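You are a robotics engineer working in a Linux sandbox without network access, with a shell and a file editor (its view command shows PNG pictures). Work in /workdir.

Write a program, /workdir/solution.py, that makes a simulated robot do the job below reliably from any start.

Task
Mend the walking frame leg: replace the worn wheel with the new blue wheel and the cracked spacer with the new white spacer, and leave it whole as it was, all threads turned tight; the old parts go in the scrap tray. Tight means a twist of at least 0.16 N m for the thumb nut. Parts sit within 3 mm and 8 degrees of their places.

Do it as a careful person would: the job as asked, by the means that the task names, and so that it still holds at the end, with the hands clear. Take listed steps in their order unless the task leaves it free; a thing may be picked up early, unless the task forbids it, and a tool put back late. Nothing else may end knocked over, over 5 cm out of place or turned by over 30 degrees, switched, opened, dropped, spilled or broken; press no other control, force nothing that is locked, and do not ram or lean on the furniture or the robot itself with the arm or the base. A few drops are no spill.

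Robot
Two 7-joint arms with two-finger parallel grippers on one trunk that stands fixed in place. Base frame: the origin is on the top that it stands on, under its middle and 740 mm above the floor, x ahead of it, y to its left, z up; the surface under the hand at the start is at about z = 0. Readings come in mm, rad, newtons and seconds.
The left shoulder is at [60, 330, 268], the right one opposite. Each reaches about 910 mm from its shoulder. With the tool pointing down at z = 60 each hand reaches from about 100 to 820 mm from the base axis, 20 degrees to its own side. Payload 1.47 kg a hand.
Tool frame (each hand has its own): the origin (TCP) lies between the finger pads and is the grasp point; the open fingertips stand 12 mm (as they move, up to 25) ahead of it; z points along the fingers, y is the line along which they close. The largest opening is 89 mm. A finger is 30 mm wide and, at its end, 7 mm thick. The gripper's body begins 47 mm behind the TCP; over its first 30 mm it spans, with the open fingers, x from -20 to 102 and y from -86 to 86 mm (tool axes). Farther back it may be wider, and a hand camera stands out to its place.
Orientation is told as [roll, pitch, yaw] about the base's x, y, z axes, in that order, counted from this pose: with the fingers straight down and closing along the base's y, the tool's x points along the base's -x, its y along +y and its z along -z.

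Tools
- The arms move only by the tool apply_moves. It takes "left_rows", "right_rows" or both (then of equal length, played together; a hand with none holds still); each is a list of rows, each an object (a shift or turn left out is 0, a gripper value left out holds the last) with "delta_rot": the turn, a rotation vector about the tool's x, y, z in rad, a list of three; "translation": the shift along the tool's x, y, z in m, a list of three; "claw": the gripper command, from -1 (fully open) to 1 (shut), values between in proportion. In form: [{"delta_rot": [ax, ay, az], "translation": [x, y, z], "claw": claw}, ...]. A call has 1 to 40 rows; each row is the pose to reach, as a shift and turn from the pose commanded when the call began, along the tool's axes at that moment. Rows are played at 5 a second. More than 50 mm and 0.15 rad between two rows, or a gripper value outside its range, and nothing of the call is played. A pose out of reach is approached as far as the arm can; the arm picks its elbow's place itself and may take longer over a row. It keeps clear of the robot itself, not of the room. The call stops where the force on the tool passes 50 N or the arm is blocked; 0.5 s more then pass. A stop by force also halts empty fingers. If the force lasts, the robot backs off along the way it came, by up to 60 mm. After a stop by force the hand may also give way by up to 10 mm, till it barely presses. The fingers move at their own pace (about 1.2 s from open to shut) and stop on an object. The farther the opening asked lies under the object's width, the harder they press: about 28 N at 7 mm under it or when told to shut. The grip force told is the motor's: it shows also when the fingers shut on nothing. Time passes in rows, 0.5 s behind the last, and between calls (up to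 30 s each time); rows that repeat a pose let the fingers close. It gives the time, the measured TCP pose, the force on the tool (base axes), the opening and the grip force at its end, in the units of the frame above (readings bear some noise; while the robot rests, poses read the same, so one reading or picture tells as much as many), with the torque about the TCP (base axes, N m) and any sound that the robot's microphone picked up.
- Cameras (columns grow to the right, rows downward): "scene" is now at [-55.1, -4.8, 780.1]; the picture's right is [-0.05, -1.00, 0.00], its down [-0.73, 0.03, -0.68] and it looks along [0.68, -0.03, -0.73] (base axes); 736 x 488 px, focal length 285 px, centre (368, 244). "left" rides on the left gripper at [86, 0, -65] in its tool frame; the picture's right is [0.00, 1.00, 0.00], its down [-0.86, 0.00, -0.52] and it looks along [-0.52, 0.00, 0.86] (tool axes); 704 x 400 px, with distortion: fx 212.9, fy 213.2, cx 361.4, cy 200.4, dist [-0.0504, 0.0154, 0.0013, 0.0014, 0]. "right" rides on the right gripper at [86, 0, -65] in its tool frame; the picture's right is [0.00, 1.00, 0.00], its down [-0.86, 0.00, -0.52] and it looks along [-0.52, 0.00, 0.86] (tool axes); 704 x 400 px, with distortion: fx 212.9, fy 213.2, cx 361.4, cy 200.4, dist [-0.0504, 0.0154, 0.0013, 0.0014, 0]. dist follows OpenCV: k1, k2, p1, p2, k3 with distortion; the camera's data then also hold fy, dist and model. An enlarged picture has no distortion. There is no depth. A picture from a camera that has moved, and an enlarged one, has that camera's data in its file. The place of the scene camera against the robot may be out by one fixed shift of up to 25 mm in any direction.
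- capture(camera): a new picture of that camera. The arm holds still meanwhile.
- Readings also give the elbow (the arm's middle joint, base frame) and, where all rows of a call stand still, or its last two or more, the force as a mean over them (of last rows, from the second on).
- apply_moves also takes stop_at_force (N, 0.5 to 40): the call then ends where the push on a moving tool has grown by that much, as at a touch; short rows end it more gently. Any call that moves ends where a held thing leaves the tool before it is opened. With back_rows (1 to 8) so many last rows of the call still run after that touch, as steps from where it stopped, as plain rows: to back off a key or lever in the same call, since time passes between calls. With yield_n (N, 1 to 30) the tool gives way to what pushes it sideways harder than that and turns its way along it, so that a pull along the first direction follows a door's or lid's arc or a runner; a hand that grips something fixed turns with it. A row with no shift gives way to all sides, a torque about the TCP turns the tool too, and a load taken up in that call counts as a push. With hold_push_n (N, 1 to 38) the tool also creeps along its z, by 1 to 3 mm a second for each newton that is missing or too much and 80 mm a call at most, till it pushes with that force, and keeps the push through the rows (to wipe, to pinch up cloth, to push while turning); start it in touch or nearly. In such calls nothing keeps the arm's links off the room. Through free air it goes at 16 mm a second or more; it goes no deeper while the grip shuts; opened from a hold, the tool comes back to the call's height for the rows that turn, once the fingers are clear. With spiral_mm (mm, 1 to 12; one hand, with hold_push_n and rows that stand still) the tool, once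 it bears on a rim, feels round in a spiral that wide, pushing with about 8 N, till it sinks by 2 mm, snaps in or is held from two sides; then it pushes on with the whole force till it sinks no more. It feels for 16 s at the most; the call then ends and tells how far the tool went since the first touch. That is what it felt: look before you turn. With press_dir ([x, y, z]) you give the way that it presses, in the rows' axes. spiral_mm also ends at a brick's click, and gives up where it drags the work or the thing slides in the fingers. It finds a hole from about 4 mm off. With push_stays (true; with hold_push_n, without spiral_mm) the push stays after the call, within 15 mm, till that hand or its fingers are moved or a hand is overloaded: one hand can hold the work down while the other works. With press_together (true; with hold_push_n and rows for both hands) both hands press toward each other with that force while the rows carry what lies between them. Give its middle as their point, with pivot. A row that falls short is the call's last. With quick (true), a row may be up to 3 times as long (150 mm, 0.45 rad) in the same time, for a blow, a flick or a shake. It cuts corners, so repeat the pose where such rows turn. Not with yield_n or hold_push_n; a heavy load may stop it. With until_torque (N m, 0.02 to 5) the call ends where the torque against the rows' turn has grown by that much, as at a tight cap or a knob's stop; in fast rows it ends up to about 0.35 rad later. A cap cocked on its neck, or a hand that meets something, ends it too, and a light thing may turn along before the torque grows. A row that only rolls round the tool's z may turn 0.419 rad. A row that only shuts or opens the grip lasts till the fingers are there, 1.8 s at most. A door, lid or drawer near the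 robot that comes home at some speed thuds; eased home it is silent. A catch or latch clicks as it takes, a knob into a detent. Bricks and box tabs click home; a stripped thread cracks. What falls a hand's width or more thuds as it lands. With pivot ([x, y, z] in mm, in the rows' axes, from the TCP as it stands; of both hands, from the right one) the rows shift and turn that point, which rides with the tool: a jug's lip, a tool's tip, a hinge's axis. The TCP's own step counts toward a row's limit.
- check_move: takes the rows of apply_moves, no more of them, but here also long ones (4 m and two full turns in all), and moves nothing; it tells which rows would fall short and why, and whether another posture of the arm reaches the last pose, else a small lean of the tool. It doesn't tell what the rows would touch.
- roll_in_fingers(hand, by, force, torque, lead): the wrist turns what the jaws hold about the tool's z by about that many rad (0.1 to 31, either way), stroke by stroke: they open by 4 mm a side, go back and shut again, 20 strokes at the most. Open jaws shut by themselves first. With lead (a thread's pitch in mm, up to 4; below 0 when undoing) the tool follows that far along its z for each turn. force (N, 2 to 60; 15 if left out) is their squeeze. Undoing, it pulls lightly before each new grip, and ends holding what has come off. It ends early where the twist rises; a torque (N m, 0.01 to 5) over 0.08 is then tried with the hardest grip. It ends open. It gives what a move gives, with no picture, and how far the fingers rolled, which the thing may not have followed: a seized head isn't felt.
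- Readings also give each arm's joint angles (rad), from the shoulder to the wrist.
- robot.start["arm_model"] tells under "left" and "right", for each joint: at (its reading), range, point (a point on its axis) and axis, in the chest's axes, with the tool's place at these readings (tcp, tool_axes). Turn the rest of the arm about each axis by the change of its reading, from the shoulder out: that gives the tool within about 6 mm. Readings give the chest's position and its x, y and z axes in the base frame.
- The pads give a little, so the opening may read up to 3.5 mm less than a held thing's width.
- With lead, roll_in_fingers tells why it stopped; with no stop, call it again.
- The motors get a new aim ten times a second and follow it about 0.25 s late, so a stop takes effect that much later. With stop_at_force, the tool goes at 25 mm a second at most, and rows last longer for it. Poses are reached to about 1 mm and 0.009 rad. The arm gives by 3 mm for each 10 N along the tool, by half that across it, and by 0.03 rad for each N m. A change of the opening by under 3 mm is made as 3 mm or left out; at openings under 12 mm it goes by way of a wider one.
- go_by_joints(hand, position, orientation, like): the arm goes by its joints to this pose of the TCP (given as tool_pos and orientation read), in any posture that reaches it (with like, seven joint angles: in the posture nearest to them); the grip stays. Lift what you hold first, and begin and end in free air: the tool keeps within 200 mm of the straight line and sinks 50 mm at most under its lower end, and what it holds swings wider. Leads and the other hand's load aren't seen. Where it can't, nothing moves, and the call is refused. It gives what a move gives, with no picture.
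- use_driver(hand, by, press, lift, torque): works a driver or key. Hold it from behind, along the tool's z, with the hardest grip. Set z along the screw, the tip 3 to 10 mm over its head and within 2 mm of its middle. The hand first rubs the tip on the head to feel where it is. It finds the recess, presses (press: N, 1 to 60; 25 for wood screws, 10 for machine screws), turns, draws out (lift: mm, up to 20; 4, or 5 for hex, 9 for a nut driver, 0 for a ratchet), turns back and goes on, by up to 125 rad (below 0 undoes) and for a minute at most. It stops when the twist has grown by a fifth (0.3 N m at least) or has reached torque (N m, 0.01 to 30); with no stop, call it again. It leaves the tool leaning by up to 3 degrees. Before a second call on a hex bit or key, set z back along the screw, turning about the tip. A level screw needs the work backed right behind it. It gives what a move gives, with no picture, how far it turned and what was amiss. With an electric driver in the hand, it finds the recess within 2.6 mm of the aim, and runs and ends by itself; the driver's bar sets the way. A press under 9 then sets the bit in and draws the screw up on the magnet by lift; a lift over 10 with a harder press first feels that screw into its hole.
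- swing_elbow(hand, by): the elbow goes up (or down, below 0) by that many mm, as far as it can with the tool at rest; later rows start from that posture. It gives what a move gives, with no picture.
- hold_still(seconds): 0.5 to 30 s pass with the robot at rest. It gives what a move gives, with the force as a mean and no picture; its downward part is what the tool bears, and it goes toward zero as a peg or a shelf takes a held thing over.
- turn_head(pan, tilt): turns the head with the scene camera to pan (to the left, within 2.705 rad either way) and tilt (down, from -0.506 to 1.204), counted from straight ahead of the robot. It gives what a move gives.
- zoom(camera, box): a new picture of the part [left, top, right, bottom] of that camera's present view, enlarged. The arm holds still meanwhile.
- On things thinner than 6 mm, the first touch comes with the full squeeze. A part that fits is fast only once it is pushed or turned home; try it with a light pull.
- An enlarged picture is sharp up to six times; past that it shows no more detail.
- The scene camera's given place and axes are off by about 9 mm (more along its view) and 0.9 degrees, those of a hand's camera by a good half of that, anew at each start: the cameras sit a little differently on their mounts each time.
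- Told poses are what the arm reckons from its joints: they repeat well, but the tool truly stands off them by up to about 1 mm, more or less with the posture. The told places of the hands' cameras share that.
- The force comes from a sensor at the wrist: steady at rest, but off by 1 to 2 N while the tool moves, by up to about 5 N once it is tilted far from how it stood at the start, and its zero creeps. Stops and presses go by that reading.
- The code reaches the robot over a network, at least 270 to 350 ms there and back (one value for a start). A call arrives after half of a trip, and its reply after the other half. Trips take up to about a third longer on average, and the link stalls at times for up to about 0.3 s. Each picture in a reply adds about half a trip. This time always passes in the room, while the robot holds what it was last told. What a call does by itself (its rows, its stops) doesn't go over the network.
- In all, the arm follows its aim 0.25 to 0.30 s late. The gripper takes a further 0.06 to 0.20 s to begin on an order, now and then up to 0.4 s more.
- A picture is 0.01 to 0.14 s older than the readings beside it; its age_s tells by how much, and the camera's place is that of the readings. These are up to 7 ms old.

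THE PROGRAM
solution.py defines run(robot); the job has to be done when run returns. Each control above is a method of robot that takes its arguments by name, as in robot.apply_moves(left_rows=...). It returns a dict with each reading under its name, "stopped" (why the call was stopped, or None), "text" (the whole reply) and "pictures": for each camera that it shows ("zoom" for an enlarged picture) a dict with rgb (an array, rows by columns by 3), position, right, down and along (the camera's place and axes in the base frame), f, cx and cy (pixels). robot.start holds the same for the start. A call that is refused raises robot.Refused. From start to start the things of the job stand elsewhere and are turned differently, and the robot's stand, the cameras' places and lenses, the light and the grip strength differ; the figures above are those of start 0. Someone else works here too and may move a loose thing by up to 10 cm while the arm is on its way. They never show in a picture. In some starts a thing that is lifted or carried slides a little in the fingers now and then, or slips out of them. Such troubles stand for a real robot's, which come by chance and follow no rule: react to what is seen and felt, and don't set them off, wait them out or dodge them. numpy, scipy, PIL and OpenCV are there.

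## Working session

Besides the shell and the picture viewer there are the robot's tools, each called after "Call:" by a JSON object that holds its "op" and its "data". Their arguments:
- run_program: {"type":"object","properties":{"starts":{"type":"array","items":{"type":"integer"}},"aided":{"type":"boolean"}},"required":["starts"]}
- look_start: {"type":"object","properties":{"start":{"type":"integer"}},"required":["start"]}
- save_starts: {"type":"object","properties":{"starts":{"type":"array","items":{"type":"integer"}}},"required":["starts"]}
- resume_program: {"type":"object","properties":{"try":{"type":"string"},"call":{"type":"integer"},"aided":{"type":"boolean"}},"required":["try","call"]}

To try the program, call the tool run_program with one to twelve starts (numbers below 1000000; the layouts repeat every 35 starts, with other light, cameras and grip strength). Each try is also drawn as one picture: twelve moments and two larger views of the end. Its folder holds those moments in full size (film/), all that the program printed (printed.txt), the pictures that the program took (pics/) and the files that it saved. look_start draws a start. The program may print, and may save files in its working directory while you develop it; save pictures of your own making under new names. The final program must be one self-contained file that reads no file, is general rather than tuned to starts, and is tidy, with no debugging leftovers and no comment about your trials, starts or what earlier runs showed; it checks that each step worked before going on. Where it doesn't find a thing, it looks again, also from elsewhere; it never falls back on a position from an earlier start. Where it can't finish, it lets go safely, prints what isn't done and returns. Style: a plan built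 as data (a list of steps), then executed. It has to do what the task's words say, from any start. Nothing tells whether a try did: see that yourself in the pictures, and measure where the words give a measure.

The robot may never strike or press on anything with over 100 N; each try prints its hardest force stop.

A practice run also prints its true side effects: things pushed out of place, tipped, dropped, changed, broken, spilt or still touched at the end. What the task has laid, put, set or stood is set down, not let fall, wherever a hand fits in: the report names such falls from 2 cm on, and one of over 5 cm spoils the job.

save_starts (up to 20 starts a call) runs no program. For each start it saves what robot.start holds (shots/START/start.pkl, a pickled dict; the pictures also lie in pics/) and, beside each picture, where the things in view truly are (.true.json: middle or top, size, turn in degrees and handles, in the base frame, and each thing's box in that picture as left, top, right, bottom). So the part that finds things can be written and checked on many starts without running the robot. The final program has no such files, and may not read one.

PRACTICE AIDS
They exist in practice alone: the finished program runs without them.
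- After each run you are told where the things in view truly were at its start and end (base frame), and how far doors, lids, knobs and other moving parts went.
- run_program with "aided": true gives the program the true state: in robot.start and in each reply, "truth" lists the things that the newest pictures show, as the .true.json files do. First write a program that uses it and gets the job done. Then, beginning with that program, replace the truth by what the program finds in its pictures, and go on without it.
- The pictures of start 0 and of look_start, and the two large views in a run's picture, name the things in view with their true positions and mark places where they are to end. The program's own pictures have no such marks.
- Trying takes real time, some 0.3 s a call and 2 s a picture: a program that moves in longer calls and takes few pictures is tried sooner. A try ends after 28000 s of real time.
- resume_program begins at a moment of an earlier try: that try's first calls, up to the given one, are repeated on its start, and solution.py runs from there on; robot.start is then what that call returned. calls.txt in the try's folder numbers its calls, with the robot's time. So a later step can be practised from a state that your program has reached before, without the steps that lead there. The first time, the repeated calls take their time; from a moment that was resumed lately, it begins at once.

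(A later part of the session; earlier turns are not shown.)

```bash
cd /workdir && cat src/a_geometry.py
```

```text
"""Mend the walking frame leg: swap its worn wheel and cracked spacer for new ones.

Lengths are in mm, angles in rad and forces in N, all in the robot's base frame.
A hand's pose is (x, y, z, heading, tilt): the place of the TCP, the direction in which
the hand's camera stands out, and the hand's lean toward that side.  The pads stay
upright in every such pose, so each of them can take an upright round part.
"""
import itertools
from dataclasses import dataclass, field

import cv2
import numpy as np
from scipy.optimize import least_squares, minimize
from scipy.spatial.transform import Rotation

UP = np.array([0.0, 0.0, 1.0])


class Trouble(Exception):
    """Something did not work out; the step may be tried again."""


def unit(v):
    return v / np.maximum(np.linalg.norm(v, axis=-1, keepdims=True), 1e-9)


def dot(a, b):
    return np.sum(a * b, axis=-1)


def level(angle):
    """The level unit vector that points along this angle."""
    return np.stack([np.cos(angle), np.sin(angle), np.zeros_like(angle, dtype=float)], axis=-1)


def at_height(point, z):
    return np.array([point[0], point[1], z], float)


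# ---------------------------------------------------------------- the things of the job

@dataclass(frozen=True)
class Kind:
    """A round part; heights count from its underside."""
    colour: str
    outline: tuple      # (radius, height) corners of its side, from the bottom up
    seat: float         # height of its underside when it sits on the axle
    grip_from: float    # how far down its side the fingertips may go
    axle_tilts: tuple   # leans of the hand with which it can come off or go on the axle

    @property
    def height(self):
        return self.outline[-1][1]

    @property
    def radius(self):
        return max(r for r, _ in self.outline)

    @property
    def width(self):
        """Its width where the fingers take it."""
        return 2 * max(r for r, z in self.outline if z > self.grip_from + 5)


WHEEL_OUTLINE = ((56, 0), (62.5, 7), (62.5, 17), (56, 24), (15, 24), (15, 38))
SPACER_OUTLINE = ((12, 0), (12, 16))
ANY_TILT = (0.0, -0.26, 0.26, -0.52, 0.52, -0.78)
PAST_THE_AXLE = (0.52,)     # an upright hand would meet the axle's tip with its palm
KINDS = {
    "end cap": Kind("red", ((9, 0), (9, 13.5), (5.5, 18)), 135, 1.5, (0.0,)),
    "thumb nut": Kind("black", ((15.7, 0), (15.7, 16)), 115.5, 1.5, (0.0,)),
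    "steel collar": Kind("steel", ((12, 0), (12, 9)), 106, 1.5, (0.0,)),
    "worn wheel": Kind("grey", WHEEL_OUTLINE, 68, 21, ANY_TILT),
    "blue wheel": Kind("blue", WHEEL_OUTLINE, 68, 21, ANY_TILT),
    "cracked spacer": Kind("yellow", SPACER_OUTLINE, 52, 1.5, PAST_THE_AXLE),
    "white spacer": Kind("white", SPACER_OUTLINE, 52, 1.5, PAST_THE_AXLE),
}
AXLE_TOP, AXLE_RADIUS = 145.0, 4.0
THREAD_PITCH, THREAD_START = 1.25, 123.5
TRAY_HALF, TRAY_WALL, TRAY_FLOOR = (115.0, 80.0), 26.0, 4.0
# The leaflet is a wedge: half its width, and the (depth, height) corners of its side.
LEAFLET_HALF, LEAFLET_SIDE = 210.0, ((96.5, 0.0), (-56.5, 265.0), (-96.5, 0.0))
# Base plate, clamps and tube of the leg: from and to (counted from the axle), half width, height.
LEG_BLOCKS = ((-37, 197, 47, 13), (72, 168, 37, 58), (-30, 272, 14, 49))


@dataclass
class Part:
    name: str
    place: str                  # "axle", "bench", "tray" or "hand"
    base: np.ndarray = None     # the middle of its underside; None while it is not found
    axis: np.ndarray = field(default_factory=UP.copy)

    @property
    def kind(self):
        return KINDS[self.name]


# ---------------------------------------------------------------- room: distances to solids

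def block(middle, angle, half, height):
    along, across = level(angle), level(angle + np.pi / 2)

    def distance(points):
        d = points - at_height(middle, 0)
        out = np.stack([abs(d @ along) - half[0], abs(d @ across) - half[1], d[..., 2] - height], axis=-1)
        return np.linalg.norm(np.maximum(out, 0), axis=-1) + np.minimum(out.max(axis=-1), 0)
    return distance


def post(base, radius, height):
    def distance(points):
        d = points - base
        side = np.hypot(d[..., 0], d[..., 1]) - radius
        end = abs(d[..., 2] - height / 2) - height / 2
        return np.hypot(np.maximum(side, 0), np.maximum(end, 0)) + np.minimum(np.maximum(side, end), 0)
    return distance


def wedge(middle, axes, spare):
    """The leaflet; the columns of axes are its depth, width and height directions."""
    corners = np.array(LEAFLET_SIDE)
    edges = np.roll(corners, -1, axis=0) - corners

    def distance(points):
        d = (points - middle) @ axes
        to = d[..., None, ::2] - corners
        share = np.clip(dot(to, edges) / dot(edges, edges), 0, 1)
        side = np.linalg.norm(to - share[..., None] * edges, axis=-1).min(axis=-1)
        inside = (edges[:, 0] * to[..., 1] > edges[:, 1] * to[..., 0]).all(axis=-1)
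        side, end = np.where(inside, -side, side), abs(d[..., 1]) - LEAFLET_HALF
        outside = np.hypot(np.maximum(side, 0), np.maximum(end, 0))
        return outside + np.minimum(np.maximum(side, end), 0) - spare
    return distance


class World:
    """What is known of the bench."""

    def __init__(self):
        self.parts = {name: Part(name, "bench" if name in ("blue wheel", "white spacer") else "axle")
                      for name in KINDS}
        self.axle = None            # the axle's foot on the bench top
        self.leg_angle = None       # direction from the axle along the leg
        self.tray = None            # middle, angle of its long side
        self.leaflet = None         # middle of its foot, axes
        self.bare_spots = None      # points with bare bench top all round

    def set_axle(self, point):
        self.axle = at_height(point, 0)
        for part in self.parts.values():
            if part.place == "axle":
                part.base = at_height(point, part.kind.seat)

    def solids(self):
        """(name, distance function) of all that a hand has to keep clear of."""
        found = [("axle", post(self.axle, AXLE_RADIUS + 2, AXLE_TOP))]
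        for start, end, half, height in LEG_BLOCKS:
            middle = self.axle + level(self.leg_angle) * (start + end) / 2
            found.append(("leg", block(middle, self.leg_angle, ((end - start) / 2, half), height)))
        if self.leaflet is not None:
            found.append(("leaflet", wedge(*self.leaflet, spare=10)))
        if self.tray is not None:
            middle, angle = self.tray
            for turn in range(4):
                out, length = TRAY_HALF[turn % 2], TRAY_HALF[1 - turn % 2]
                side = angle + turn * np.pi / 2
                found.append(("tray", block(middle + level(side) * (out - 2), side, (3, length), TRAY_WALL)))
        for part in self.parts.values():
            if part.place != "hand" and part.base is not None:
                kind = part.kind
                name = "axle" if part.place == "axle" else part.name
                if part.axis[2] > 0.9:
                    found.append((name, post(part.base, kind.width / 2, kind.height)))
                    found.append((name, post(part.base, kind.radius, min(kind.height, 25))))
                else:
                    middle = part.base + part.axis * kind.height / 2
                    reach = np.hypot(kind.radius, kind.height / 2)
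                    found.append((name, post(at_height(middle, 0), reach, middle[2] + kind.radius)))
        return found


# ---------------------------------------------------------------- the arm's shape and reach

SHOULDER = np.array([60.0, 330.0, 268.0])
UPPER_ARM, FOREARM = (293.0, 52.5), (342.5, 77.5)       # length along the link, offset of the elbow
WRIST_BACK, WRIST_OFFSET = 247.0, 76.0
MAX_STRETCH, MAX_TWIST, MIN_BEND = 640.0, 2.75, 0.35
TIP_DEPTH, PAD_HALF = 25.3, 15.0                        # fingertips ahead of the TCP when nearly shut
OPEN_BY = 22.0                                          # opening beyond a part's width


def tool_axes(poses):
    """The tool's x, y and z axes as columns."""
    heading, tilt = poses[..., 3], poses[..., 4, None]
    out = level(heading)
    return np.stack([out * np.cos(tilt) - UP * np.sin(tilt), level(heading - np.pi / 2),
                     -out * np.sin(tilt) - UP * np.cos(tilt)], axis=-1)


def raised(poses, by):
    return poses + np.array([0, 0, by, 0, 0])


def grip_offset(kind, tilt):
    """Where the middle of an upright part's underside lies in the tool frame when it is held."""
    toward_low_corner = 7.0 * np.clip(tilt / 0.3, -1, 1)
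    below = kind.grip_from + (PAD_HALF - abs(toward_low_corner)) * abs(np.sin(tilt))
    return np.array([toward_low_corner + below * np.sin(tilt), 0, TIP_DEPTH + below * np.cos(tilt)])


def pose_for(point, offset, heading, tilt):
    """The pose(s) in which the tool-frame offset lies at the point."""
    poses = np.zeros(np.shape(heading) + (5,))
    poses[..., 3], poses[..., 4] = heading, tilt
    poses[..., :3] = point - tool_axes(poses) @ offset
    return poses


def finger_balls(gap):
    """(x, y, z, radius) of balls that cover the fingers, in the tool frame."""
    return np.array([(x, side * (gap / 2 + radius - 2), z, radius) for side in (-1, 1) for x in (-9, 0, 9)
                     for z, radius in ((19, 6), (5, 8), (-12, 10))])


def body_balls(gap):
    knuckles = [(0, side * (gap / 2 + 21), z, 20) for side in (-1, 1) for z in (-35, -60)]
    palm = [(0, y, -67, 20) for y in (-30, 0, 30)]
    shaft = [(0, 0, -115, 48), (0, 0, -160, 46), (0, 0, -205, 46), (0, 0, -WRIST_BACK, 50)]
    camera = [(86, 0, -68, 30), (60, 0, -105, 22)]
    return np.array(knuckles + palm + shaft + camera, float)


def load_balls(kind, offset, axis):
    """Balls that cover a held part whose underside and axis are given in the tool frame."""
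    if kind.radius < 30:
        return np.array([[*(offset + axis * kind.height / 2), np.hypot(kind.radius, kind.height / 2)]])
    one = unit(np.cross(axis, [0, 1, 0]))
    two = np.cross(axis, one)
    return np.array([[*(offset + 12 * axis + (kind.radius - 12) * (np.cos(a) * one + np.sin(a) * two)), 13]
                     for a in np.arange(16) * np.pi / 8])


class Reach:
    """What one arm can do with its elbow up."""

    def __init__(self, sign):
        self.sign = sign
        self.shoulder = SHOULDER * [1, sign, 1]

    def outward(self, points):
        d = points[..., :2] - self.shoulder[:2]
        return np.arctan2(d[..., 1], d[..., 0])

    def posture(self, poses):
        """Stretch, wrist twist and wrist bend, the elbow, and balls that cover the links."""
        axes = tool_axes(poses)
        x, z = axes[..., 0], axes[..., 2]
        upper, fore = np.hypot(*UPPER_ARM), np.hypot(*FOREARM)
        flange = poses[:, :3] - WRIST_BACK * z
        along = unit(flange - self.shoulder)
        for _ in range(6):
            offset = unit(along - dot(along, z)[:, None] * z)
            wrist = flange - WRIST_OFFSET * offset
            span = wrist - self.shoulder
            stretch, flat = np.linalg.norm(span, axis=-1), unit(span * [1, 1, 0])
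            lean = np.arctan2(dot(span, flat), span[:, 2])

            def corner(near, far):
                return np.arccos(np.clip((near ** 2 + stretch ** 2 - far ** 2) / (2 * near * stretch), -1, 1))

            def leaning(angle):
                return flat * np.sin(angle)[:, None] + UP * np.cos(angle)[:, None]
            along = leaning(lean + corner(fore, upper) + np.arctan2(*FOREARM[::-1]))
        elbow = self.shoulder + upper * leaning(lean - corner(upper, fore))
        upward = leaning(lean - corner(upper, fore) - np.arctan2(*UPPER_ARM[::-1]))
        aside = np.cross(UP, flat)
        middles = ([wrist - along * back for back in (0, 70, 140, 210)]
                   + [elbow + aside * shift for shift in (-40, 0, 40)]
                   + [self.shoulder + upward * out for out in (130, 190, 250)])
        radii = np.array([62, 55, 52, 55, 55, 55, 55, 62, 60, 58])
        twist = np.arctan2(-dot(np.cross(offset, x), z), dot(offset, x))
        bend = np.arccos(np.clip(dot(along, z), -1, 1))
        return stretch, twist, bend, elbow, np.stack(middles, axis=1), radii

    def margins(self, poses, solids, gap, load=None, touching=()):
        """For each pose: how far it is from the arm's limits and from the nearest solid.

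        Both are in mm and below 0 where the pose won't do.  Fingers and load may come
        close to the solids named in touching.
        """
        stretch, twist, bend, _, links, link_radii = self.posture(poses)
        turned = np.maximum(abs(twist), abs(poses[:, 3] - self.outward(poses)) - 0.3)
        out = np.linalg.norm(poses[:, :2] - self.shoulder[:2], axis=-1)
        limits = np.min([MAX_STRETCH - stretch, 100 * (MAX_TWIST - turned), 100 * (bend - MIN_BEND), out - 230], axis=0)
        room = np.full(len(poses), 60.0)
        good = limits > -40
        tips = finger_balls(gap) if load is None else np.vstack([finger_balls(gap), load])
        balls = np.vstack([tips, body_balls(gap)])
        points = poses[good, None, :3] + np.einsum("nij,kj->nki", tool_axes(poses[good]), balls[:, :3])
        points = np.concatenate([points, links[good]], axis=1)
        radii = np.concatenate([balls[:, 3], link_radii])
        radii[:len(tips)] += 2
        radii[len(tips):] += 5
        least = (points[:, len(tips):, 2] - radii[len(tips):]).min(axis=1) * 4
        for name, distance in solids:
            first = len(tips) if name in touching else 0
            least = np.minimum(least, (distance(points[:, first:]) - radii[first:]).min(axis=1))
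        room[good] = np.minimum(least, 60)
        return limits, room

    def best_heading(self, point, offset, tilt, lift, solids, gap, load=None, touching=(), near=None):
        """(cost, pose) of the best way to bring the offset straight down to the point, or None."""
        headings = self.outward(point) + np.linspace(-2.8, 2.8, 29)
        poses = pose_for(point, offset, headings, tilt)
        column = np.concatenate([raised(poses, lift * share) for share in (0, 0.5, 1)])
        limits, room = (m.reshape(3, -1).min(axis=0) for m in self.margins(column, solids, gap, load, touching))
        cost = np.maximum(0, 45 - limits) + 1.5 * np.maximum(0, 25 - room)
        cost += 3 * abs(headings - (self.outward(point) if near is None else near))
        cost[(limits < 0) | (room < 0)] = np.inf
        best = np.argmin(cost)
        return (cost[best], poses[best]) if np.isfinite(cost[best]) else None

    def route(self, start, goal, solids, gap, load=None, touching=()):
        """Way points from start to goal through free air: the lowest roomy way that is found."""
        ends = self.margins(np.array([start, goal]), solids, gap, load, touching)
        low = min(start[2], goal[2])
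        ways = [[start, goal]]
        for z in low + np.array([0, 30, 60, 100, 140, 180, 230, 280, 330]):
            ways.append([start, raised(start, max(0, z - start[2])), raised(goal, max(0, z - goal[2])), goal])
        chance = np.random.default_rng(0)
        inward = -np.append(level(self.outward((start + goal) / 2)), [0, 0])
        for size in np.linspace(0.3, 1.3, 250):
            middle = [start + share * (goal - start) + size * inward * chance.uniform(0, 150)
                      + size * chance.uniform([-90, -90, 0, -0.8, 0], [90, 90, 220, 0.8, 0])
                      for share in np.sort(chance.choice([0, 0, 0.5, 1, 1], 2))]
            ways.append([start, *middle, goal])
        for want, tried in ((20, ways[:10]), (10, ways), (0, ways)):
            least_limit, least_room = min(want / 2, ends[0].min() - 1), min(want, ends[1].min() - 1)
            for way in tried:
                limits, room = self.margins(between(way, 12, 0.1), solids, gap, load, touching)
                if limits.min() >= least_limit and room.min() >= least_room:
                    return way
        raise Trouble("no free way for the arm")


def between(way, step, turn):
    """Poses along the way points, at most step and turn apart."""
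    poses = []
    for a, b in zip(way, way[1:]):
        count = int(np.ceil(max(np.linalg.norm((b - a)[:3]) / step, np.linalg.norm((b - a)[3:]) / turn, 0.1)))
        poses.extend(a + (b - a) * (i + 1) / count for i in range(count))
    return np.array(poses)
```

```bash
cd /workdir && cat src/b_choice.py && cat dev/plan_test.py
```

```text
# ---------------------------------------------------------------- choosing hand, grip and place

@dataclass
class Transfer:
    """One carry: the hand, its poses at both ends, and where the part is left."""
    side: str
    take: np.ndarray
    put: np.ndarray
    place: str
    spot: np.ndarray
    cost: float


REACH = {"left": Reach(1), "right": Reach(-1)}
HOVER = 48.0


def lift_from(place, spot):
    """How far a part rises from its spot until it, and the empty fingers, are in free air."""
    return AXLE_TOP + 22 - spot[2] if place == "axle" else HOVER


def spots_for(world, part, place):
    """(cost, point) of the spots at this place that could take the part, best first."""
    kind = part.kind
    if place == "axle":
        return [(0.0, at_height(world.axle, kind.seat))]
    if place == "tray":
        middle, angle = world.tray
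        offsets = ([(u, 0) for u in (-32, 32)] if kind.radius > 30
                   else itertools.product((-80, -62, 62, 80), (-35, 0, 35)))
        return [(0.0, at_height(middle + u * level(angle) + v * level(angle + np.pi / 2), TRAY_FLOOR))
                for u, v in offsets]
    spots = world.bare_spots
    room = np.min([distance(spots + 10 * UP) for name, distance in world.solids() if name != part.name], axis=0)
    room -= kind.radius
    if world.tray is not None:
        room[block(*world.tray, TRAY_HALF, TRAY_WALL)(spots) < 0] = 0
    cost = 0.12 * np.linalg.norm(spots - world.axle, axis=1) + 0.8 * np.maximum(0, 70 - room)
    return [(cost[i], spots[i]) for i in np.argsort(cost) if room[i] > 32]


def station(world, side, part, place, spot, tilt, near=None):
    """(cost, pose) for taking or leaving the upright part at a spot with this lean, or None."""
    kind = part.kind
    if place == "axle" and tilt not in kind.axle_tilts:
        return None
    offset = grip_offset(kind, tilt)
    if offset[2] - TIP_DEPTH > kind.height - 3:
        return None
    solids = [solid for solid in world.solids() if solid[0] != part.name]
    load = load_balls(kind, offset, -np.array([np.sin(tilt), 0, np.cos(tilt)])) if place == "tray" else None
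    touching = ("axle", "leg") if place == "axle" else ()
    return REACH[side].best_heading(spot, offset, tilt, lift_from(place, spot), solids,
                                    kind.width + OPEN_BY, load, touching, near)


def best_put(world, side, part, place, tilt, near=None, tries=10, onward=None):
    """(cost, pose, spot) for leaving the part; onward(spot) gives the cost of what follows from there."""
    best = None
    for spot_cost, spot in spots_for(world, part, place):
        found = station(world, side, part, place, spot, tilt, near)
        later = 0.0 if found is None or onward is None else onward(spot)
        if found is None or later is None:
            continue
        if best is None or spot_cost + found[0] + later < best[0]:
            best = (spot_cost + found[0] + later, found[1], spot)
        tries -= 1
        if tries == 0:
            break
    return best


def choose_transfer(world, part, place, side_costs):
    """The best carry toward the place: straight there, or to a spot on the bench to take it anew."""
    grips = list(itertools.product(REACH, ANY_TILT))

    def grip_cost(side, tilt):
        return side_costs[side] + 25 * abs(tilt)

    takes = {grip: found for grip in grips
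             if (found := station(world, grip[0], part, part.place, part.base, grip[1]))}
    options = []
    for (side, tilt), (cost, pose) in takes.items():
        if put := best_put(world, side, part, place, tilt, pose[3]):
            options.append(Transfer(side, pose, put[1], place, put[2], cost + put[0] + grip_cost(side, tilt)))
    if place != "bench" and takes and min((option.cost for option in options), default=np.inf) > 95:
        ends = {grip: put[0] + grip_cost(*grip) for grip in grips
                if (put := best_put(world, grip[0], part, place, grip[1]))}
        if ends:
            last_side, last_tilt = last = min(ends, key=ends.get)

            def onward(spot):
                again = station(world, last_side, part, "bench", spot, last_tilt)
                return again and again[0] + ends[last]
            for side, tilt in sorted(takes, key=lambda grip: takes[grip][0] + grip_cost(*grip))[:3]:
                cost, pose = takes[side, tilt]
                if put := best_put(world, side, part, "bench", tilt, pose[3], 25, onward):
                    options.append(Transfer(side, pose, put[1], "bench", put[2],
                                            cost + put[0] + grip_cost(side, tilt) + 10))
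    if not options:
        raise Trouble(f"no hand can bring the {part.name} to the {place}")
    return min(options, key=lambda option: option.cost)
import json,os,time,sys
exec(open('src/a_geometry.py').read()+open('src/b_choice.py').read())
np.set_printoptions(precision=2,suppress=True,linewidth=150)
def truth(s):
    T={}
    for c in ['scene','left','right']:
        for t in json.load(open(f'shots/{s}/pics/000_{c}.true.json'))['things']: T[t['name']]=t
    return T
def world_of(T):
    w=World(); w.set_axle(T['worn wheel']['centre']); w.leg_angle=-np.pi/2
    for n in ('blue wheel','white spacer'):
        if n in T: w.parts[n].base=at_height(T[n]['centre'],0)
    t=T['scrap tray']; w.tray=(at_height(t.get('top',t.get('centre')),0),np.radians(t['yaw']))
    if 'leaflet' in T:
        l=T['leaflet']; w.leaflet=(at_height(l['centre'],0),Rotation.from_euler('z',np.radians(l['yaw']-90)).as_matrix())
    w.bare_spots=np.array([[x,y,0] for x in w.axle[0]+np.arange(-200,211,30) for y in w.axle[1]+np.arange(-450,400,30)],float)
    return w
STEPS=[('end cap','bench'),('thumb nut','bench'),('steel collar','bench'),('worn wheel','tray'),('cracked spacer','tray'),('white spacer','axle'),('blue wheel','axle'),('steel collar','axle'),('thumb nut','axle'),('end cap','axle')]
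if __name__=='__main__':
  for s in [int(a) for a in sys.argv[1:]] or [x for x in range(35) if x not in (6,9,15,28,30)]+[63]:
    w=world_of(truth(s)); t0=time.time(); out=[]
    d={k:np.linalg.norm(w.axle[:2]-r.shoulder[:2]) for k,r in REACH.items()}; worker=min(d,key=d.get)
    sc={k:0 if k==worker else 15 for k in d}
    try:
        for n,pl in STEPS:
            p=w.parts[n]; o=n[:1]+n.split()[1][0]+':'
            for k in range(3):
                if p.place==pl: break
                t=choose_transfer(w,p,pl,sc); tilt=t.take[4]
                a=raised(t.take,lift_from(p.place,p.base)); b=raised(t.put,lift_from(t.place,t.spot)); p.place='hand'
                way=REACH[t.side].route(a,b,w.solids(),p.kind.width,load_balls(p.kind,grip_offset(p.kind,tilt),-np.array([np.sin(tilt),0,np.cos(tilt)])))
                o+=f"{t.side[0].upper()}{np.degrees(tilt):.0f}/{t.cost:.0f}"+('>' if t.place!=pl else '')
                p.place=t.place; p.base=t.spot
            out.append(o)
    except Trouble as e: out.append('TROUBLE '+n+' '+str(e))
    print(s,' '.join(out),'%.0fs'%(time.time()-t0),flush=True)
```

```bash
cd /workdir && cat dev/lib.py dev/kin.py dev/an.py mont.py && cat dev/e5.py dev/e6.py dev/e7.py dev/e8.py
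```

```text
import numpy as np, cv2
from scipy.spatial.transform import Rotation as Rot
R0=np.diag([-1.,1.,-1.])
def rot(yaw=0,pitch=0,roll=0): return Rot.from_euler('xyz',[roll,pitch,yaw]).as_matrix()@R0
class A:
    def __init__(s,robot,side):
        s.r=robot; s.side=side
    def st(s): return s.r._last
    @property
    def p(s): return np.array(s.st()[s.side+'_tool_pos'],float)
    @property
    def R(s): return Rot.from_euler('xyz',s.st()[s.side+'_orientation']).as_matrix()@R0
    @property
    def F(s): return np.array(s.st()[s.side+'_ft_force'],float)
    @property
    def M(s): return np.array(s.st()[s.side+'_moment'],float)
    @property
    def gap(s): return s.st()[s.side+'_finger_gap']
    def show(s,t=''):
        st=s.st(); k=s.side
        print(t,'t',st['time'],st[k+'_tool_pos'],st[k+'_orientation'],'F',st[k+'_ft_force'],'M',st[k+'_moment'],'gap',st[k+'_finger_gap'],st[k+'_grip_force'],'q',st[k+'_joint angles'],st['stopped'],extra(st))
    def call(s,name,**kw):
        r=getattr(s.r.robot,name)(**kw); s.r._last=r; return r
    def rows(s,rows,**kw): return s.call('apply_moves',**{s.side+'_rows':rows},**kw)
    def move(s,p=None,R=None,step=40,gap=None,hold=0,**kw):
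        p=s.p if p is None else np.array(p,float); R=s.R if R is None else R
        d=s.R.T@(p-s.p); w=Rot.from_matrix(s.R.T@R).as_rotvec()
        n=int(max(1,np.ceil(np.linalg.norm(d)/step),np.ceil(np.linalg.norm(w)/0.13)))
        n=min(n,40-hold)
        rows=[{'translation':list(d*(i+1)/n/1000),'delta_rot':list(w*(i+1)/n)} for i in range(n)]
        rows+= [dict(rows[-1]) for _ in range(hold)]
        if gap is not None:
            for r in rows: r['claw']=claw(gap)
        return s.rows(rows,**kw)
    def grip(s,gap,n=1): return s.rows([{'claw':claw(gap)}]*n)
def claw(gap): return float(np.clip(1-2*gap/89.,-1,1))
KNOWN=('time','left_','right_','chest','head pan','left joints allow','right joints allow')
def extra(st): return [l for l in st['text'].split('\n') if not l.startswith(KNOWN)]
class W:
    def __init__(s,robot): s.robot=robot; s._last=robot.start
def project(pic,P):
    d=np.asarray(P,float)-pic['position']; x=d@pic['right']/(d@pic['along']); y=d@pic['down']/(d@pic['along'])
    k1,k2,p1,p2,k3=pic.get('dist',[0]*5); r2=x*x+y*y; k=1+k1*r2+k2*r2*r2
    xd=x*k+2*p1*x*y+p2*(r2+2*x*x); yd=y*k+p1*(r2+2*y*y)+2*p2*x*y
    return np.stack([pic['f']*xd+pic['cx'],pic.get('fy',pic['f'])*yd+pic['cy']],-1)
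def zoom_at(a,P,half):
    st=dict(f=212.9,fy=213.2,cx=361.4,cy=200.4,dist=[-0.0504,0.0154,0.0013,0.0014,0])
    R=a.R; pic=dict(st); pic['position']=a.p+R@[86,0,-65]; pic['right']=R@[0,1,0]; pic['down']=R@[-.8565,0,-.5162]; pic['along']=R@[-.5162,0,.8565]
    u,v=project(pic,P); hw=half*704/400
    return a.r.robot.zoom(camera=a.side,box=[int(max(0,u-hw)),int(max(0,v-half)),int(min(704,u+hw)),int(min(400,v+half))])['pictures']['zoom']
def truth(st): return {t['name']:t for t in st.get('truth',[])}
class Kin:
    def __init__(s,start,side):
        m=start['arm_model'][side]
        C=np.array(start['chest axes']).T; o=np.array(start['chest position'])
        s.q0=np.array(m['at']); s.lim=np.array(m['range'])
        s.pt=np.array(m['point'])@C.T+o; s.ax=np.array(m['axis'])@C.T; s.ax/=np.linalg.norm(s.ax,axis=1)[:,None]
        s.tcp=C@m['tcp']+o; s.Rt=Rot.from_matrix(C@np.array(m['tool_axes']).T).as_matrix()
    def fk(s,q):
        R=np.eye(3); t=np.zeros(3); P=[]; Ax=[]
        Rs=Rot.from_rotvec(s.ax*(np.asarray(q)-s.q0)[:,None]).as_matrix()
        for p,a,Ri in zip(s.pt,s.ax,Rs):
            P.append(R@p+t); Ax.append(R@a)
            t=R@(p-Ri@p)+t; R=R@Ri
        return R@s.tcp+t,R@s.Rt,np.array(P),np.array(Ax)
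    def ik(s,p,R,q,rest=None,it=100):
        q=np.array(q,float)
        for i in range(it):
            t,Rt,P,Ax=s.fk(q)
            e=np.r_[(p-t)/300,Rot.from_matrix(R@Rt.T).as_rotvec()]
            J=np.vstack([np.cross(Ax,t-P).T/300,Ax.T])
            Ji=J.T@np.linalg.inv(J@J.T+1e-4*np.eye(6))
            dq=Ji@e
            if rest is not None and i<it-10: dq+=(np.eye(7)-Ji@J)@(0.3*np.array([0,0,1,0,1,0,0])*(rest-q))
            q=np.clip(q+dq*min(1,0.3/(np.abs(dq).max()+1e-9)),s.lim[:,0],s.lim[:,1])
            if np.abs(dq).max()<1e-4: break
        return q,np.linalg.norm(e)*300
def gbj(a,p,yaw,R=None):
    k=Kin(a.r.robot.start,a.side); sg=1 if a.side=='left' else -1
    R=rot(yaw) if R is None else R
    az=-sg*np.arctan2(p[1]-sg*330,p[0]-60)
    q,e=k.ik(np.array(p,float),R,[az,0.4,0,1.6,0,1,az+sg*yaw-np.pi],rest=np.zeros(7))
    return a.call('go_by_joints',hand=a.side,position=list(map(float,p)),orientation=list(Rot.from_matrix(R@R0.T).as_euler('xyz')),like=list(q))
def tr(robot,names=None):
    T=truth(robot.capture(camera='right'))
    print('   TRUTH',{n:(t.get('centre'),t.get('yaw'),t.get('tilt')) for n,t in T.items() if names is None or n in names})
    return T
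exec(open('/workdir/dev/lib.py').read())
import json,pickle,glob
from PIL import Image
np.set_printoptions(precision=2,suppress=True,linewidth=150)
def load(f):
    p=json.load(open(f.replace('.png','.json'))); p={k:(np.array(v) if isinstance(v,list) else v) for k,v in p.items()}
    p['rgb']=np.array(Image.open(f).convert('RGB')); return p
def ortho(pic,x0,x1,y0,y1,z,res):
    X,Y=np.meshgrid(np.arange(x1,x0,-res),np.arange(y1,y0,-res),indexing='ij')
    uv=project(pic,np.stack([X,Y,np.full_like(X,z,dtype=float)],-1)).astype(np.float32)
    return cv2.remap(pic['rgb'],uv[...,0],uv[...,1],cv2.INTER_LINEAR)
def grid(im,x1,y1,res,step):
    im=im.copy()
    for i,x in enumerate(np.arange(x1,x1-im.shape[0]*res,-step)):
        r=int((x1-x)/res); cv2.line(im,(0,r),(im.shape[1],r),(255,255,0),1); cv2.putText(im,str(int(x)),(0,r+12),0,0.4,(255,0,0))
    for y in np.arange(y1,y1-im.shape[1]*res,-step):
        c=int((y1-y)/res); cv2.line(im,(c,0),(c,im.shape[0]),(255,255,0),1); cv2.putText(im,str(int(y)),(c,24),0,0.4,(255,0,0))
    return im
import sys,numpy as np
from PIL import Image, ImageDraw
def mont(files,out='m.png',cols=2,w=704,h=400):
    ims=[]
    for f in files:
        im=Image.open(f).convert('RGB'); s=min(w/im.width,h/im.height); im=im.resize((int(im.width*s),int(im.height*s)),Image.LANCZOS)
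        c=Image.new('RGB',(w,h)); c.paste(im,(0,0)); ImageDraw.Draw(c).text((3,3),'/'.join(f.split('/')[-3::2]),fill=(255,255,0)); ims.append(np.array(c))
    while len(ims)%cols: ims.append(np.zeros((h,w,3),np.uint8))
    Image.fromarray(np.vstack([np.hstack(ims[i:i+cols]) for i in range(0,len(ims),cols)])).save(out)
if __name__=='__main__':
    cols=int(sys.argv[1]); w=704 if cols<=2 else 1800//cols
    mont(sys.argv[2:],cols=cols,w=w,h=int(w*400/704))
def tilted(yaw,t): return rot(yaw)@Rot.from_euler('y',-t).as_matrix()
def run(robot):
    w=W(robot); L=A(w,'left'); a=A(w,'right')
    c=np.array([540,-60,0.])
    R=tilted(-np.pi/2,0.52); print(R)
    if R[2,0]>0: R=tilted(-np.pi/2,-0.52); print('flip',R)
    G=np.array([3,0,20.])
    def to(P,R,**k): return a.move(np.array(P,float)-R@G,R,**k)
    to(c+[0,0,200],R,gap=45); a.show(); to(c+[0,0,120],R); zoom_at(a,c+[0,0,90],100)
    to(c+[0,0,60],R,step=5,stop_at_force=4); a.show('at spacer'); to(c+[0,0,60],R); zoom_at(a,c+[0,0,70],100)
    a.grip(0); a.show('grip')
    to(c+[0,0,120],R,step=4); a.show('up'); to(c+[0,0,175],R,step=4); a.show('up'); zoom_at(a,c+[0,0,165],100); tr(robot,['cracked spacer'])
    t=np.array([657,-413,0.])-70*np.array([np.cos(1.03),np.sin(1.03),0])
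    R2=tilted(-np.pi*1.2,0.52) if tilted(0,0.52)[2,0]<0 else tilted(-np.pi*1.2,-0.52)
    to(t+[0,0,175],R2); a.show(); to(t+[0,0,60],R2); to(t+[0,0,5],R2,step=2,stop_at_force=3); a.show('down'); zoom_at(a,t+[0,0,20],100)
    a.grip(40); to(t+[0,0,200],R2); tr(robot,['cracked spacer','scrap tray','worn wheel'])
    s=np.array([631,-4,0.])
    to(s+[0,0,200],R,gap=45); to(s+[0,0,50],R); a.show(); zoom_at(a,s+[0,0,10],60)
    to(s+[0,0,12],R,step=4,stop_at_force=4); to(s+[0,0,12],R); a.show('at white')
    a.grip(0); a.show('grip'); 
    off=a.p+a.R@G-(s+[0,0,8]); print('off',off)
    to(s+[0,0,175],R); to(c+[0,0,175],R); to(c+off+[0,0,160],R); a.show(); zoom_at(a,c+[0,0,150],80); tr(robot,['white spacer'])
    to(c+off+[0,0,130],R,step=1,stop_at_force=5); a.show('ins')
    to(c+off+[0,0,55],R,step=3,stop_at_force=6); a.show('ins')
    a.grip(45); tr(robot,['white spacer']); to(c+[0,0,200],R); a.show()
    # wheel
    R=rot(-2.6); b=np.array([545,146,0.])
    a.move(c+[0,40,200],R); a.move(b+[0,0,100],R,gap=52); a.show(); zoom_at(a,b+[0,0,25],130)
    a.move(b+[0,0,46],R); a.move(b+[0,0,46],R); a.grip(0); a.show('grip wheel'); off=a.p-b
    a.move(b+[0,0,205],R); a.show(); a.move(c+off+[0,0,155],R); a.move(c+off+[0,0,152],R); a.show(); zoom_at(a,c+[0,0,170],130); tr(robot,['blue wheel'])
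    a.move(c+off+[0,0,130],R,step=1,stop_at_force=5); a.show('ins')
    a.move(c+off+[0,0,62],R,step=3,stop_at_force=8); a.show('ins')
    a.grip(50); a.move(c+[0,0,200],R); tr(robot)
def tilted(yaw,t): return rot(yaw)@Rot.from_euler('y',t).as_matrix()
def run(robot):
    w=W(robot); L=A(w,'left'); a=A(w,'right')
    c=np.array([540,-60,0.])
    R=tilted(-0.9,0.52); 
    if R[2,0]>0: R=tilted(-0.9,-0.52)
    G=np.array([3,0,20.])
    def to(P,R,**k): return a.move(np.array(P,float)-R@G,R,**k)
    a.move([560,-300,260],rot(-2.5)); gbj(a,[560,-100,260],-0.9); a.show()
    s=np.array([631,-4,0.])
    to(s+[0,0,200],R,gap=45); to(s+[0,0,50],R); a.show(); zoom_at(a,s+[0,0,10],60)
    to(s+[0,0,12],R,step=4,stop_at_force=4); to(s+[0,0,12],R); a.show('at white')
    a.grip(0); a.show('grip'); 
    G=a.R.T@(s+[0,0,8]-a.p); print('G',G)
    to(s+[0,0,175],R); R=rot(-np.pi/2)@rot(-0.9).T@R
    to(c+[0,0,175],R); to(c+[0,0,160],R); a.show(); zoom_at(a,c+[0,0,150],80); tr(robot,['white spacer'])
    to(c+[0,0,130],R,step=1,stop_at_force=5); a.show('ins')
    to(c+[0,0,55],R,step=3,stop_at_force=6); a.show('ins')
    a.grip(45); tr(robot,['white spacer']); to(c+[0,0,200],R); a.show()
    # wheel
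    R=rot(-2.6); b=np.array([545,146,0.])
    a.move(c+[0,40,200],R); a.move(b+[0,0,100],R,gap=52); a.show()
    a.move(b+[0,0,46],R); a.move(b+[0,0,46],R); a.grip(0); a.show('grip wheel'); off=a.p-b
    a.move(b+[0,0,205],R); a.show(); a.move(c+off+[0,0,155],R); a.move(c+off+[0,0,152],R); a.show()
    a.move(c+off+[0,0,130],R,step=1,stop_at_force=5); a.show('ins')
    a.move(c+off+[0,0,62],R,step=3,stop_at_force=8); a.show('ins')
    a.grip(50); a.move(c+[0,0,200],R); T=tr(robot)
    for name,h in (('steel collar',9),('thumb nut',16)):
        b=np.array(T[name]['centre'])*[1,1,0]; R=rot(-2.8)
        a.move(b+[0,0,190],R,gap=50); a.move(b+[0,0,35],R); a.move(b+[0,0,26.5],R); a.grip(0); a.show(name); off=a.p-b
        a.move(b+[0,0,190],R); a.move(c+off+[0,0,155],R); a.move(c+off+[0,0,152],R); a.show(); zoom_at(a,c+[0,0,150],70)
        a.move(c+off+[0,0,135],R,step=1,stop_at_force=5); a.show('ins')
        a.move(c+off+[0,0,100],R,step=2,stop_at_force=5); a.show('ins'); tr(robot,[name])
        if h==9: a.grip(45); a.move(c+[0,0,200],R)
    for i in range(3):
        r=a.call('roll_in_fingers',hand='right',by=31,lead=1.25,force=25,torque=0.25); a.show('roll'); tr(robot,['thumb nut'])
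        zoom_at(a,a.p-[0,0,15],70)
        if r['stopped']: break
def run(robot):
    w=W(robot); L=A(w,'left'); a=A(w,'right')
    c=np.array([540,-60,0.]); a.show()
    a.move(a.p+[0,0,4]); a.move(a.p+[-1.5,1.5,0]); a.show()
    a.rows([{}]*3,hold_push_n=8,spiral_mm=4); a.show('spiral'); tr(robot,['thumb nut'])
    for i in range(3):
        r=a.call('roll_in_fingers',hand='right',by=31,lead=1.25,force=25,torque=0.3); a.show('roll'); tr(robot,['thumb nut'])
        zoom_at(a,a.p-[0,0,15],70)
        if r['stopped']: break
    p=a.p; R=a.R
    a.grip(0); a.show('grip')
    for i in range(6):
        a.rows([{'delta_rot':[0,0,0.02]}]*3); a.show('twist')
        if abs(a.M[2])>0.3: break
    a.grip(50); a.show()
    a.move(c+[0,0,200]); a.move(c+[0,0,200],rot(-1.5)); R=rot(-2.8); a.move(c+[0,0,200],R)
    b=np.array([660,-89,0.])
    a.move(b+[0,0,190],R,gap=40); a.move(b+[0,0,35],R); a.move(b+[0,0,26.5],R); a.grip(0); a.show('cap'); off=a.p-b
    a.move(b+[0,0,190],R); a.move(c+off+[0,0,155],R); a.move(c+off+[0,-0.7,149],R); a.show(); zoom_at(a,c+[0,0,150],70)
    a.rows([{}]*3,hold_push_n=8,spiral_mm=4); a.show('spiral'); tr(robot,['end cap'])
    for i in range(12):
        a.rows([{'translation':[0,0,0.002]}]*3); a.show('push')
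        if a.F[2]>35: break
    tr(robot,['end cap']); a.grip(40); a.show(); zoom_at(a,c+[0,0,140],70); tr(robot,['end cap'])
    a.move(c+[0,0,220])
def run(robot):
    w=W(robot); L=A(w,'left'); a=A(w,'right')
    c=np.array([540,-60,0.]); a.show()
    a.move(c+[0,0,240]); R=rot(-2.8); gbj(a,c+[30,0,240],-2.8); a.show()
    b=np.array([660,-89,0.])
    a.move(b+[0,0,190],R,gap=40); a.move(b+[0,0,35],R); a.move(b+[0,0,26.5],R); a.grip(0); a.show('cap'); off=a.p-b
    a.move(b+[0,0,190],R); a.move(c+off+[0,0,155],R); a.move(c+off+[2,-0.7,149],R); a.show(); zoom_at(a,c+[0,0,150],70)
    a.rows([{}]*3,hold_push_n=8,spiral_mm=4); a.show('spiral'); tr(robot,['end cap'])
    for i in range(12):
        a.rows([{'translation':[0,0,0.002]}]*3); a.show('push')
        if a.F[2]>35: break
    tr(robot,['end cap']); a.grip(40); a.show(); zoom_at(a,c+[0,0,140],70); tr(robot,['end cap'])
    a.move(c+[0,0,190]); a.grip(0)
    a.move(c+[0,0,170],step=1,stop_at_force=3); a.show('top')
    a.move(c+[0,0,160],step=1,stop_at_force=38); a.show('top')
    a.move(c+[0,0,220]); tr(robot,['end cap'])
```

View /workdir/start0/pics/000_scene.png

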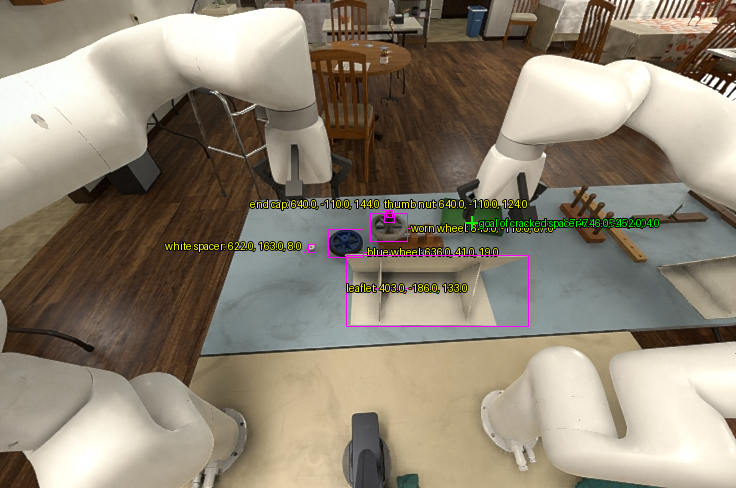

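```bash
cd /workdir && cat shots/0/pics/000_scene.true.json | head -c 2500; echo; ls runs/014_start17 runs/014_start17/*/ | head -60; nproc
```

```text
{"time_s": 0.0, "things": [{"name": "white spacer", "centre": [622.0, 163.0, 8.0], "size": [24.0, 24.0, 16.0], "yaw": -119.0, "tilt": 0, "foot_top_z": [0.0, 16.0], "box": [308, 244, 315, 252]}, {"name": "blue wheel", "centre": [636.0, 41.0, 19.0], "size": [125.0, 125.0, 38.0], "yaw": 41.0, "tilt": 0, "foot_top_z": [0.0, 38.0], "box": [328, 229, 363, 257]}, {"name": "steel collar", "centre": [640.0, -110.0, 111.0], "size": [24.0, 24.0, 9.0], "yaw": 90.0, "tilt": 0, "foot_top_z": [106.0, 115.0]}, {"name": "thumb nut", "centre": [640.0, -110.0, 124.0], "size": [32.0, 32.0, 16.0], "yaw": 90.0, "tilt": 0, "foot_top_z": [116.0, 132.0], "box": [384, 213, 394, 222]}, {"name": "end cap", "centre": [640.0, -110.0, 144.0], "size": [18.0, 18.0, 18.0], "yaw": 90.0, "tilt": 0, "foot_top_z": [135.0, 153.0], "box": [386, 210, 392, 217]}, {"name": "worn wheel", "centre": [640.0, -110.0, 87.0], "size": [125.0, 125.0, 38.0], "yaw": 90.0, "tilt": 0, "foot_top_z": [68.0, 106.0], "box": [370, 213, 407, 241]}, {"name": "scrap tray", "top": [746.0, -452.0, 4.0], "size": [224.0, 154.0], "yaw": 73.0}, {"name": "leaflet", "centre": [403.0, -186.0, 133.0], "size": [420.0, 193.0, 265.0], "yaw": 86.0, "tilt": 0, "foot_top_z": [0.0, 265.0], "box": [346, 255, 528, 326]}]}
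runs/014_start17:
calls.txt
film
film.png
pics
printed.txt
solution.py

runs/014_start17/film/:
00_527s.png
01_527s.png
02_608s.png
03_608s.png
04_675s.png
05_675s.png
06_712s.png
07_712s.png
08_749s.png
09_749s.png
10_772s.png
11_772s.png

runs/014_start17/pics/:
226_zoom.json
226_zoom.png
228_right.json
228_right.png
242_right.json
242_right.png
244_zoom.json
244_zoom.png
245_right.json
245_right.png
251_right.json
251_right.png
2
```

```bash
cd /workdir && ls runs/008_start17/pics/*.png runs/007_start17/pics/*.png runs/006_start17/pics/*.png runs/010_start17/pics/*.png runs/011_start17/pics/*.png runs/012_start17/pics/*.png runs/013_start17/pics/*.png| tr '\n' ' '
```

```text
runs/006_start17/pics/000_left.png runs/006_start17/pics/000_right.png runs/006_start17/pics/000_scene.png runs/006_start17/pics/025_right.png runs/006_start17/pics/026_zoom.png runs/006_start17/pics/027_zoom.png runs/006_start17/pics/033_right.png runs/006_start17/pics/034_zoom.png runs/006_start17/pics/037_zoom.png runs/006_start17/pics/051_zoom.png runs/006_start17/pics/052_right.png runs/007_start17/pics/000_left.png runs/007_start17/pics/000_right.png runs/007_start17/pics/000_scene.png runs/008_start17/pics/000_left.png runs/008_start17/pics/000_right.png runs/008_start17/pics/000_scene.png runs/008_start17/pics/035_right.png runs/008_start17/pics/038_zoom.png runs/008_start17/pics/041_zoom.png runs/008_start17/pics/046_right.png runs/008_start17/pics/047_zoom.png runs/008_start17/pics/050_right.png runs/008_start17/pics/051_zoom.png runs/008_start17/pics/054_right.png runs/008_start17/pics/055_zoom.png runs/008_start17/pics/058_right.png runs/008_start17/pics/059_zoom.png runs/010_start17/pics/069_zoom.png runs/010_start17/pics/074_zoom.png runs/010_start17/pics/077_zoom.png runs/010_start17/pics/084_zoom.png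 runs/010_start17/pics/086_right.png runs/010_start17/pics/089_zoom.png runs/010_start17/pics/096_right.png runs/010_start17/pics/103_right.png runs/010_start17/pics/105_zoom.png runs/010_start17/pics/106_zoom.png runs/010_start17/pics/108_zoom.png runs/011_start17/pics/115_zoom.png runs/011_start17/pics/118_zoom.png runs/011_start17/pics/122_zoom.png runs/011_start17/pics/123_right.png runs/011_start17/pics/128_zoom.png runs/011_start17/pics/131_right.png runs/011_start17/pics/134_zoom.png runs/011_start17/pics/142_zoom.png runs/011_start17/pics/143_right.png runs/011_start17/pics/147_right.png runs/011_start17/pics/152_zoom.png runs/011_start17/pics/159_zoom.png runs/011_start17/pics/160_right.png runs/011_start17/pics/166_right.png runs/012_start17/pics/137_zoom.png runs/012_start17/pics/144_zoom.png runs/012_start17/pics/145_right.png runs/012_start17/pics/150_right.png runs/012_start17/pics/165_right.png runs/012_start17/pics/174_zoom.png runs/012_start17/pics/177_right.png runs/012_start17/pics/188_zoom.png runs/012_start17/pics/191_right.png runs/012_start17/pics/194_right.png runs/012_start17/pics/195_zoom.png runs/013_start17/pics/194_right.png runs/013_start17/pics/197_right.png runs/013_start17/pics/198_zoom.png runs/013_start17/pics/201_right.png runs/013_start17/pics/202_zoom.png runs/013_start17/pics/204_right.png runs/013_start17/pics/205_zoom.png runs/013_start17/pics/225_zoom.png runs/013_start17/pics/228_right.png runs/013_start17/pics/238_right.png runs/013_start17/pics/240_zoom.png runs/013_start17/pics/241_right.png 
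```

```bash
cd /workdir && python3 mont.py 3 runs/008_start17/pics/{035_right,038_zoom,041_zoom,046_right,047_zoom}.png runs/010_start17/pics/{069_zoom,074_zoom,077_zoom,084_zoom,089_zoom,105_zoom,108_zoom}.png
```

```text
(no output)
```

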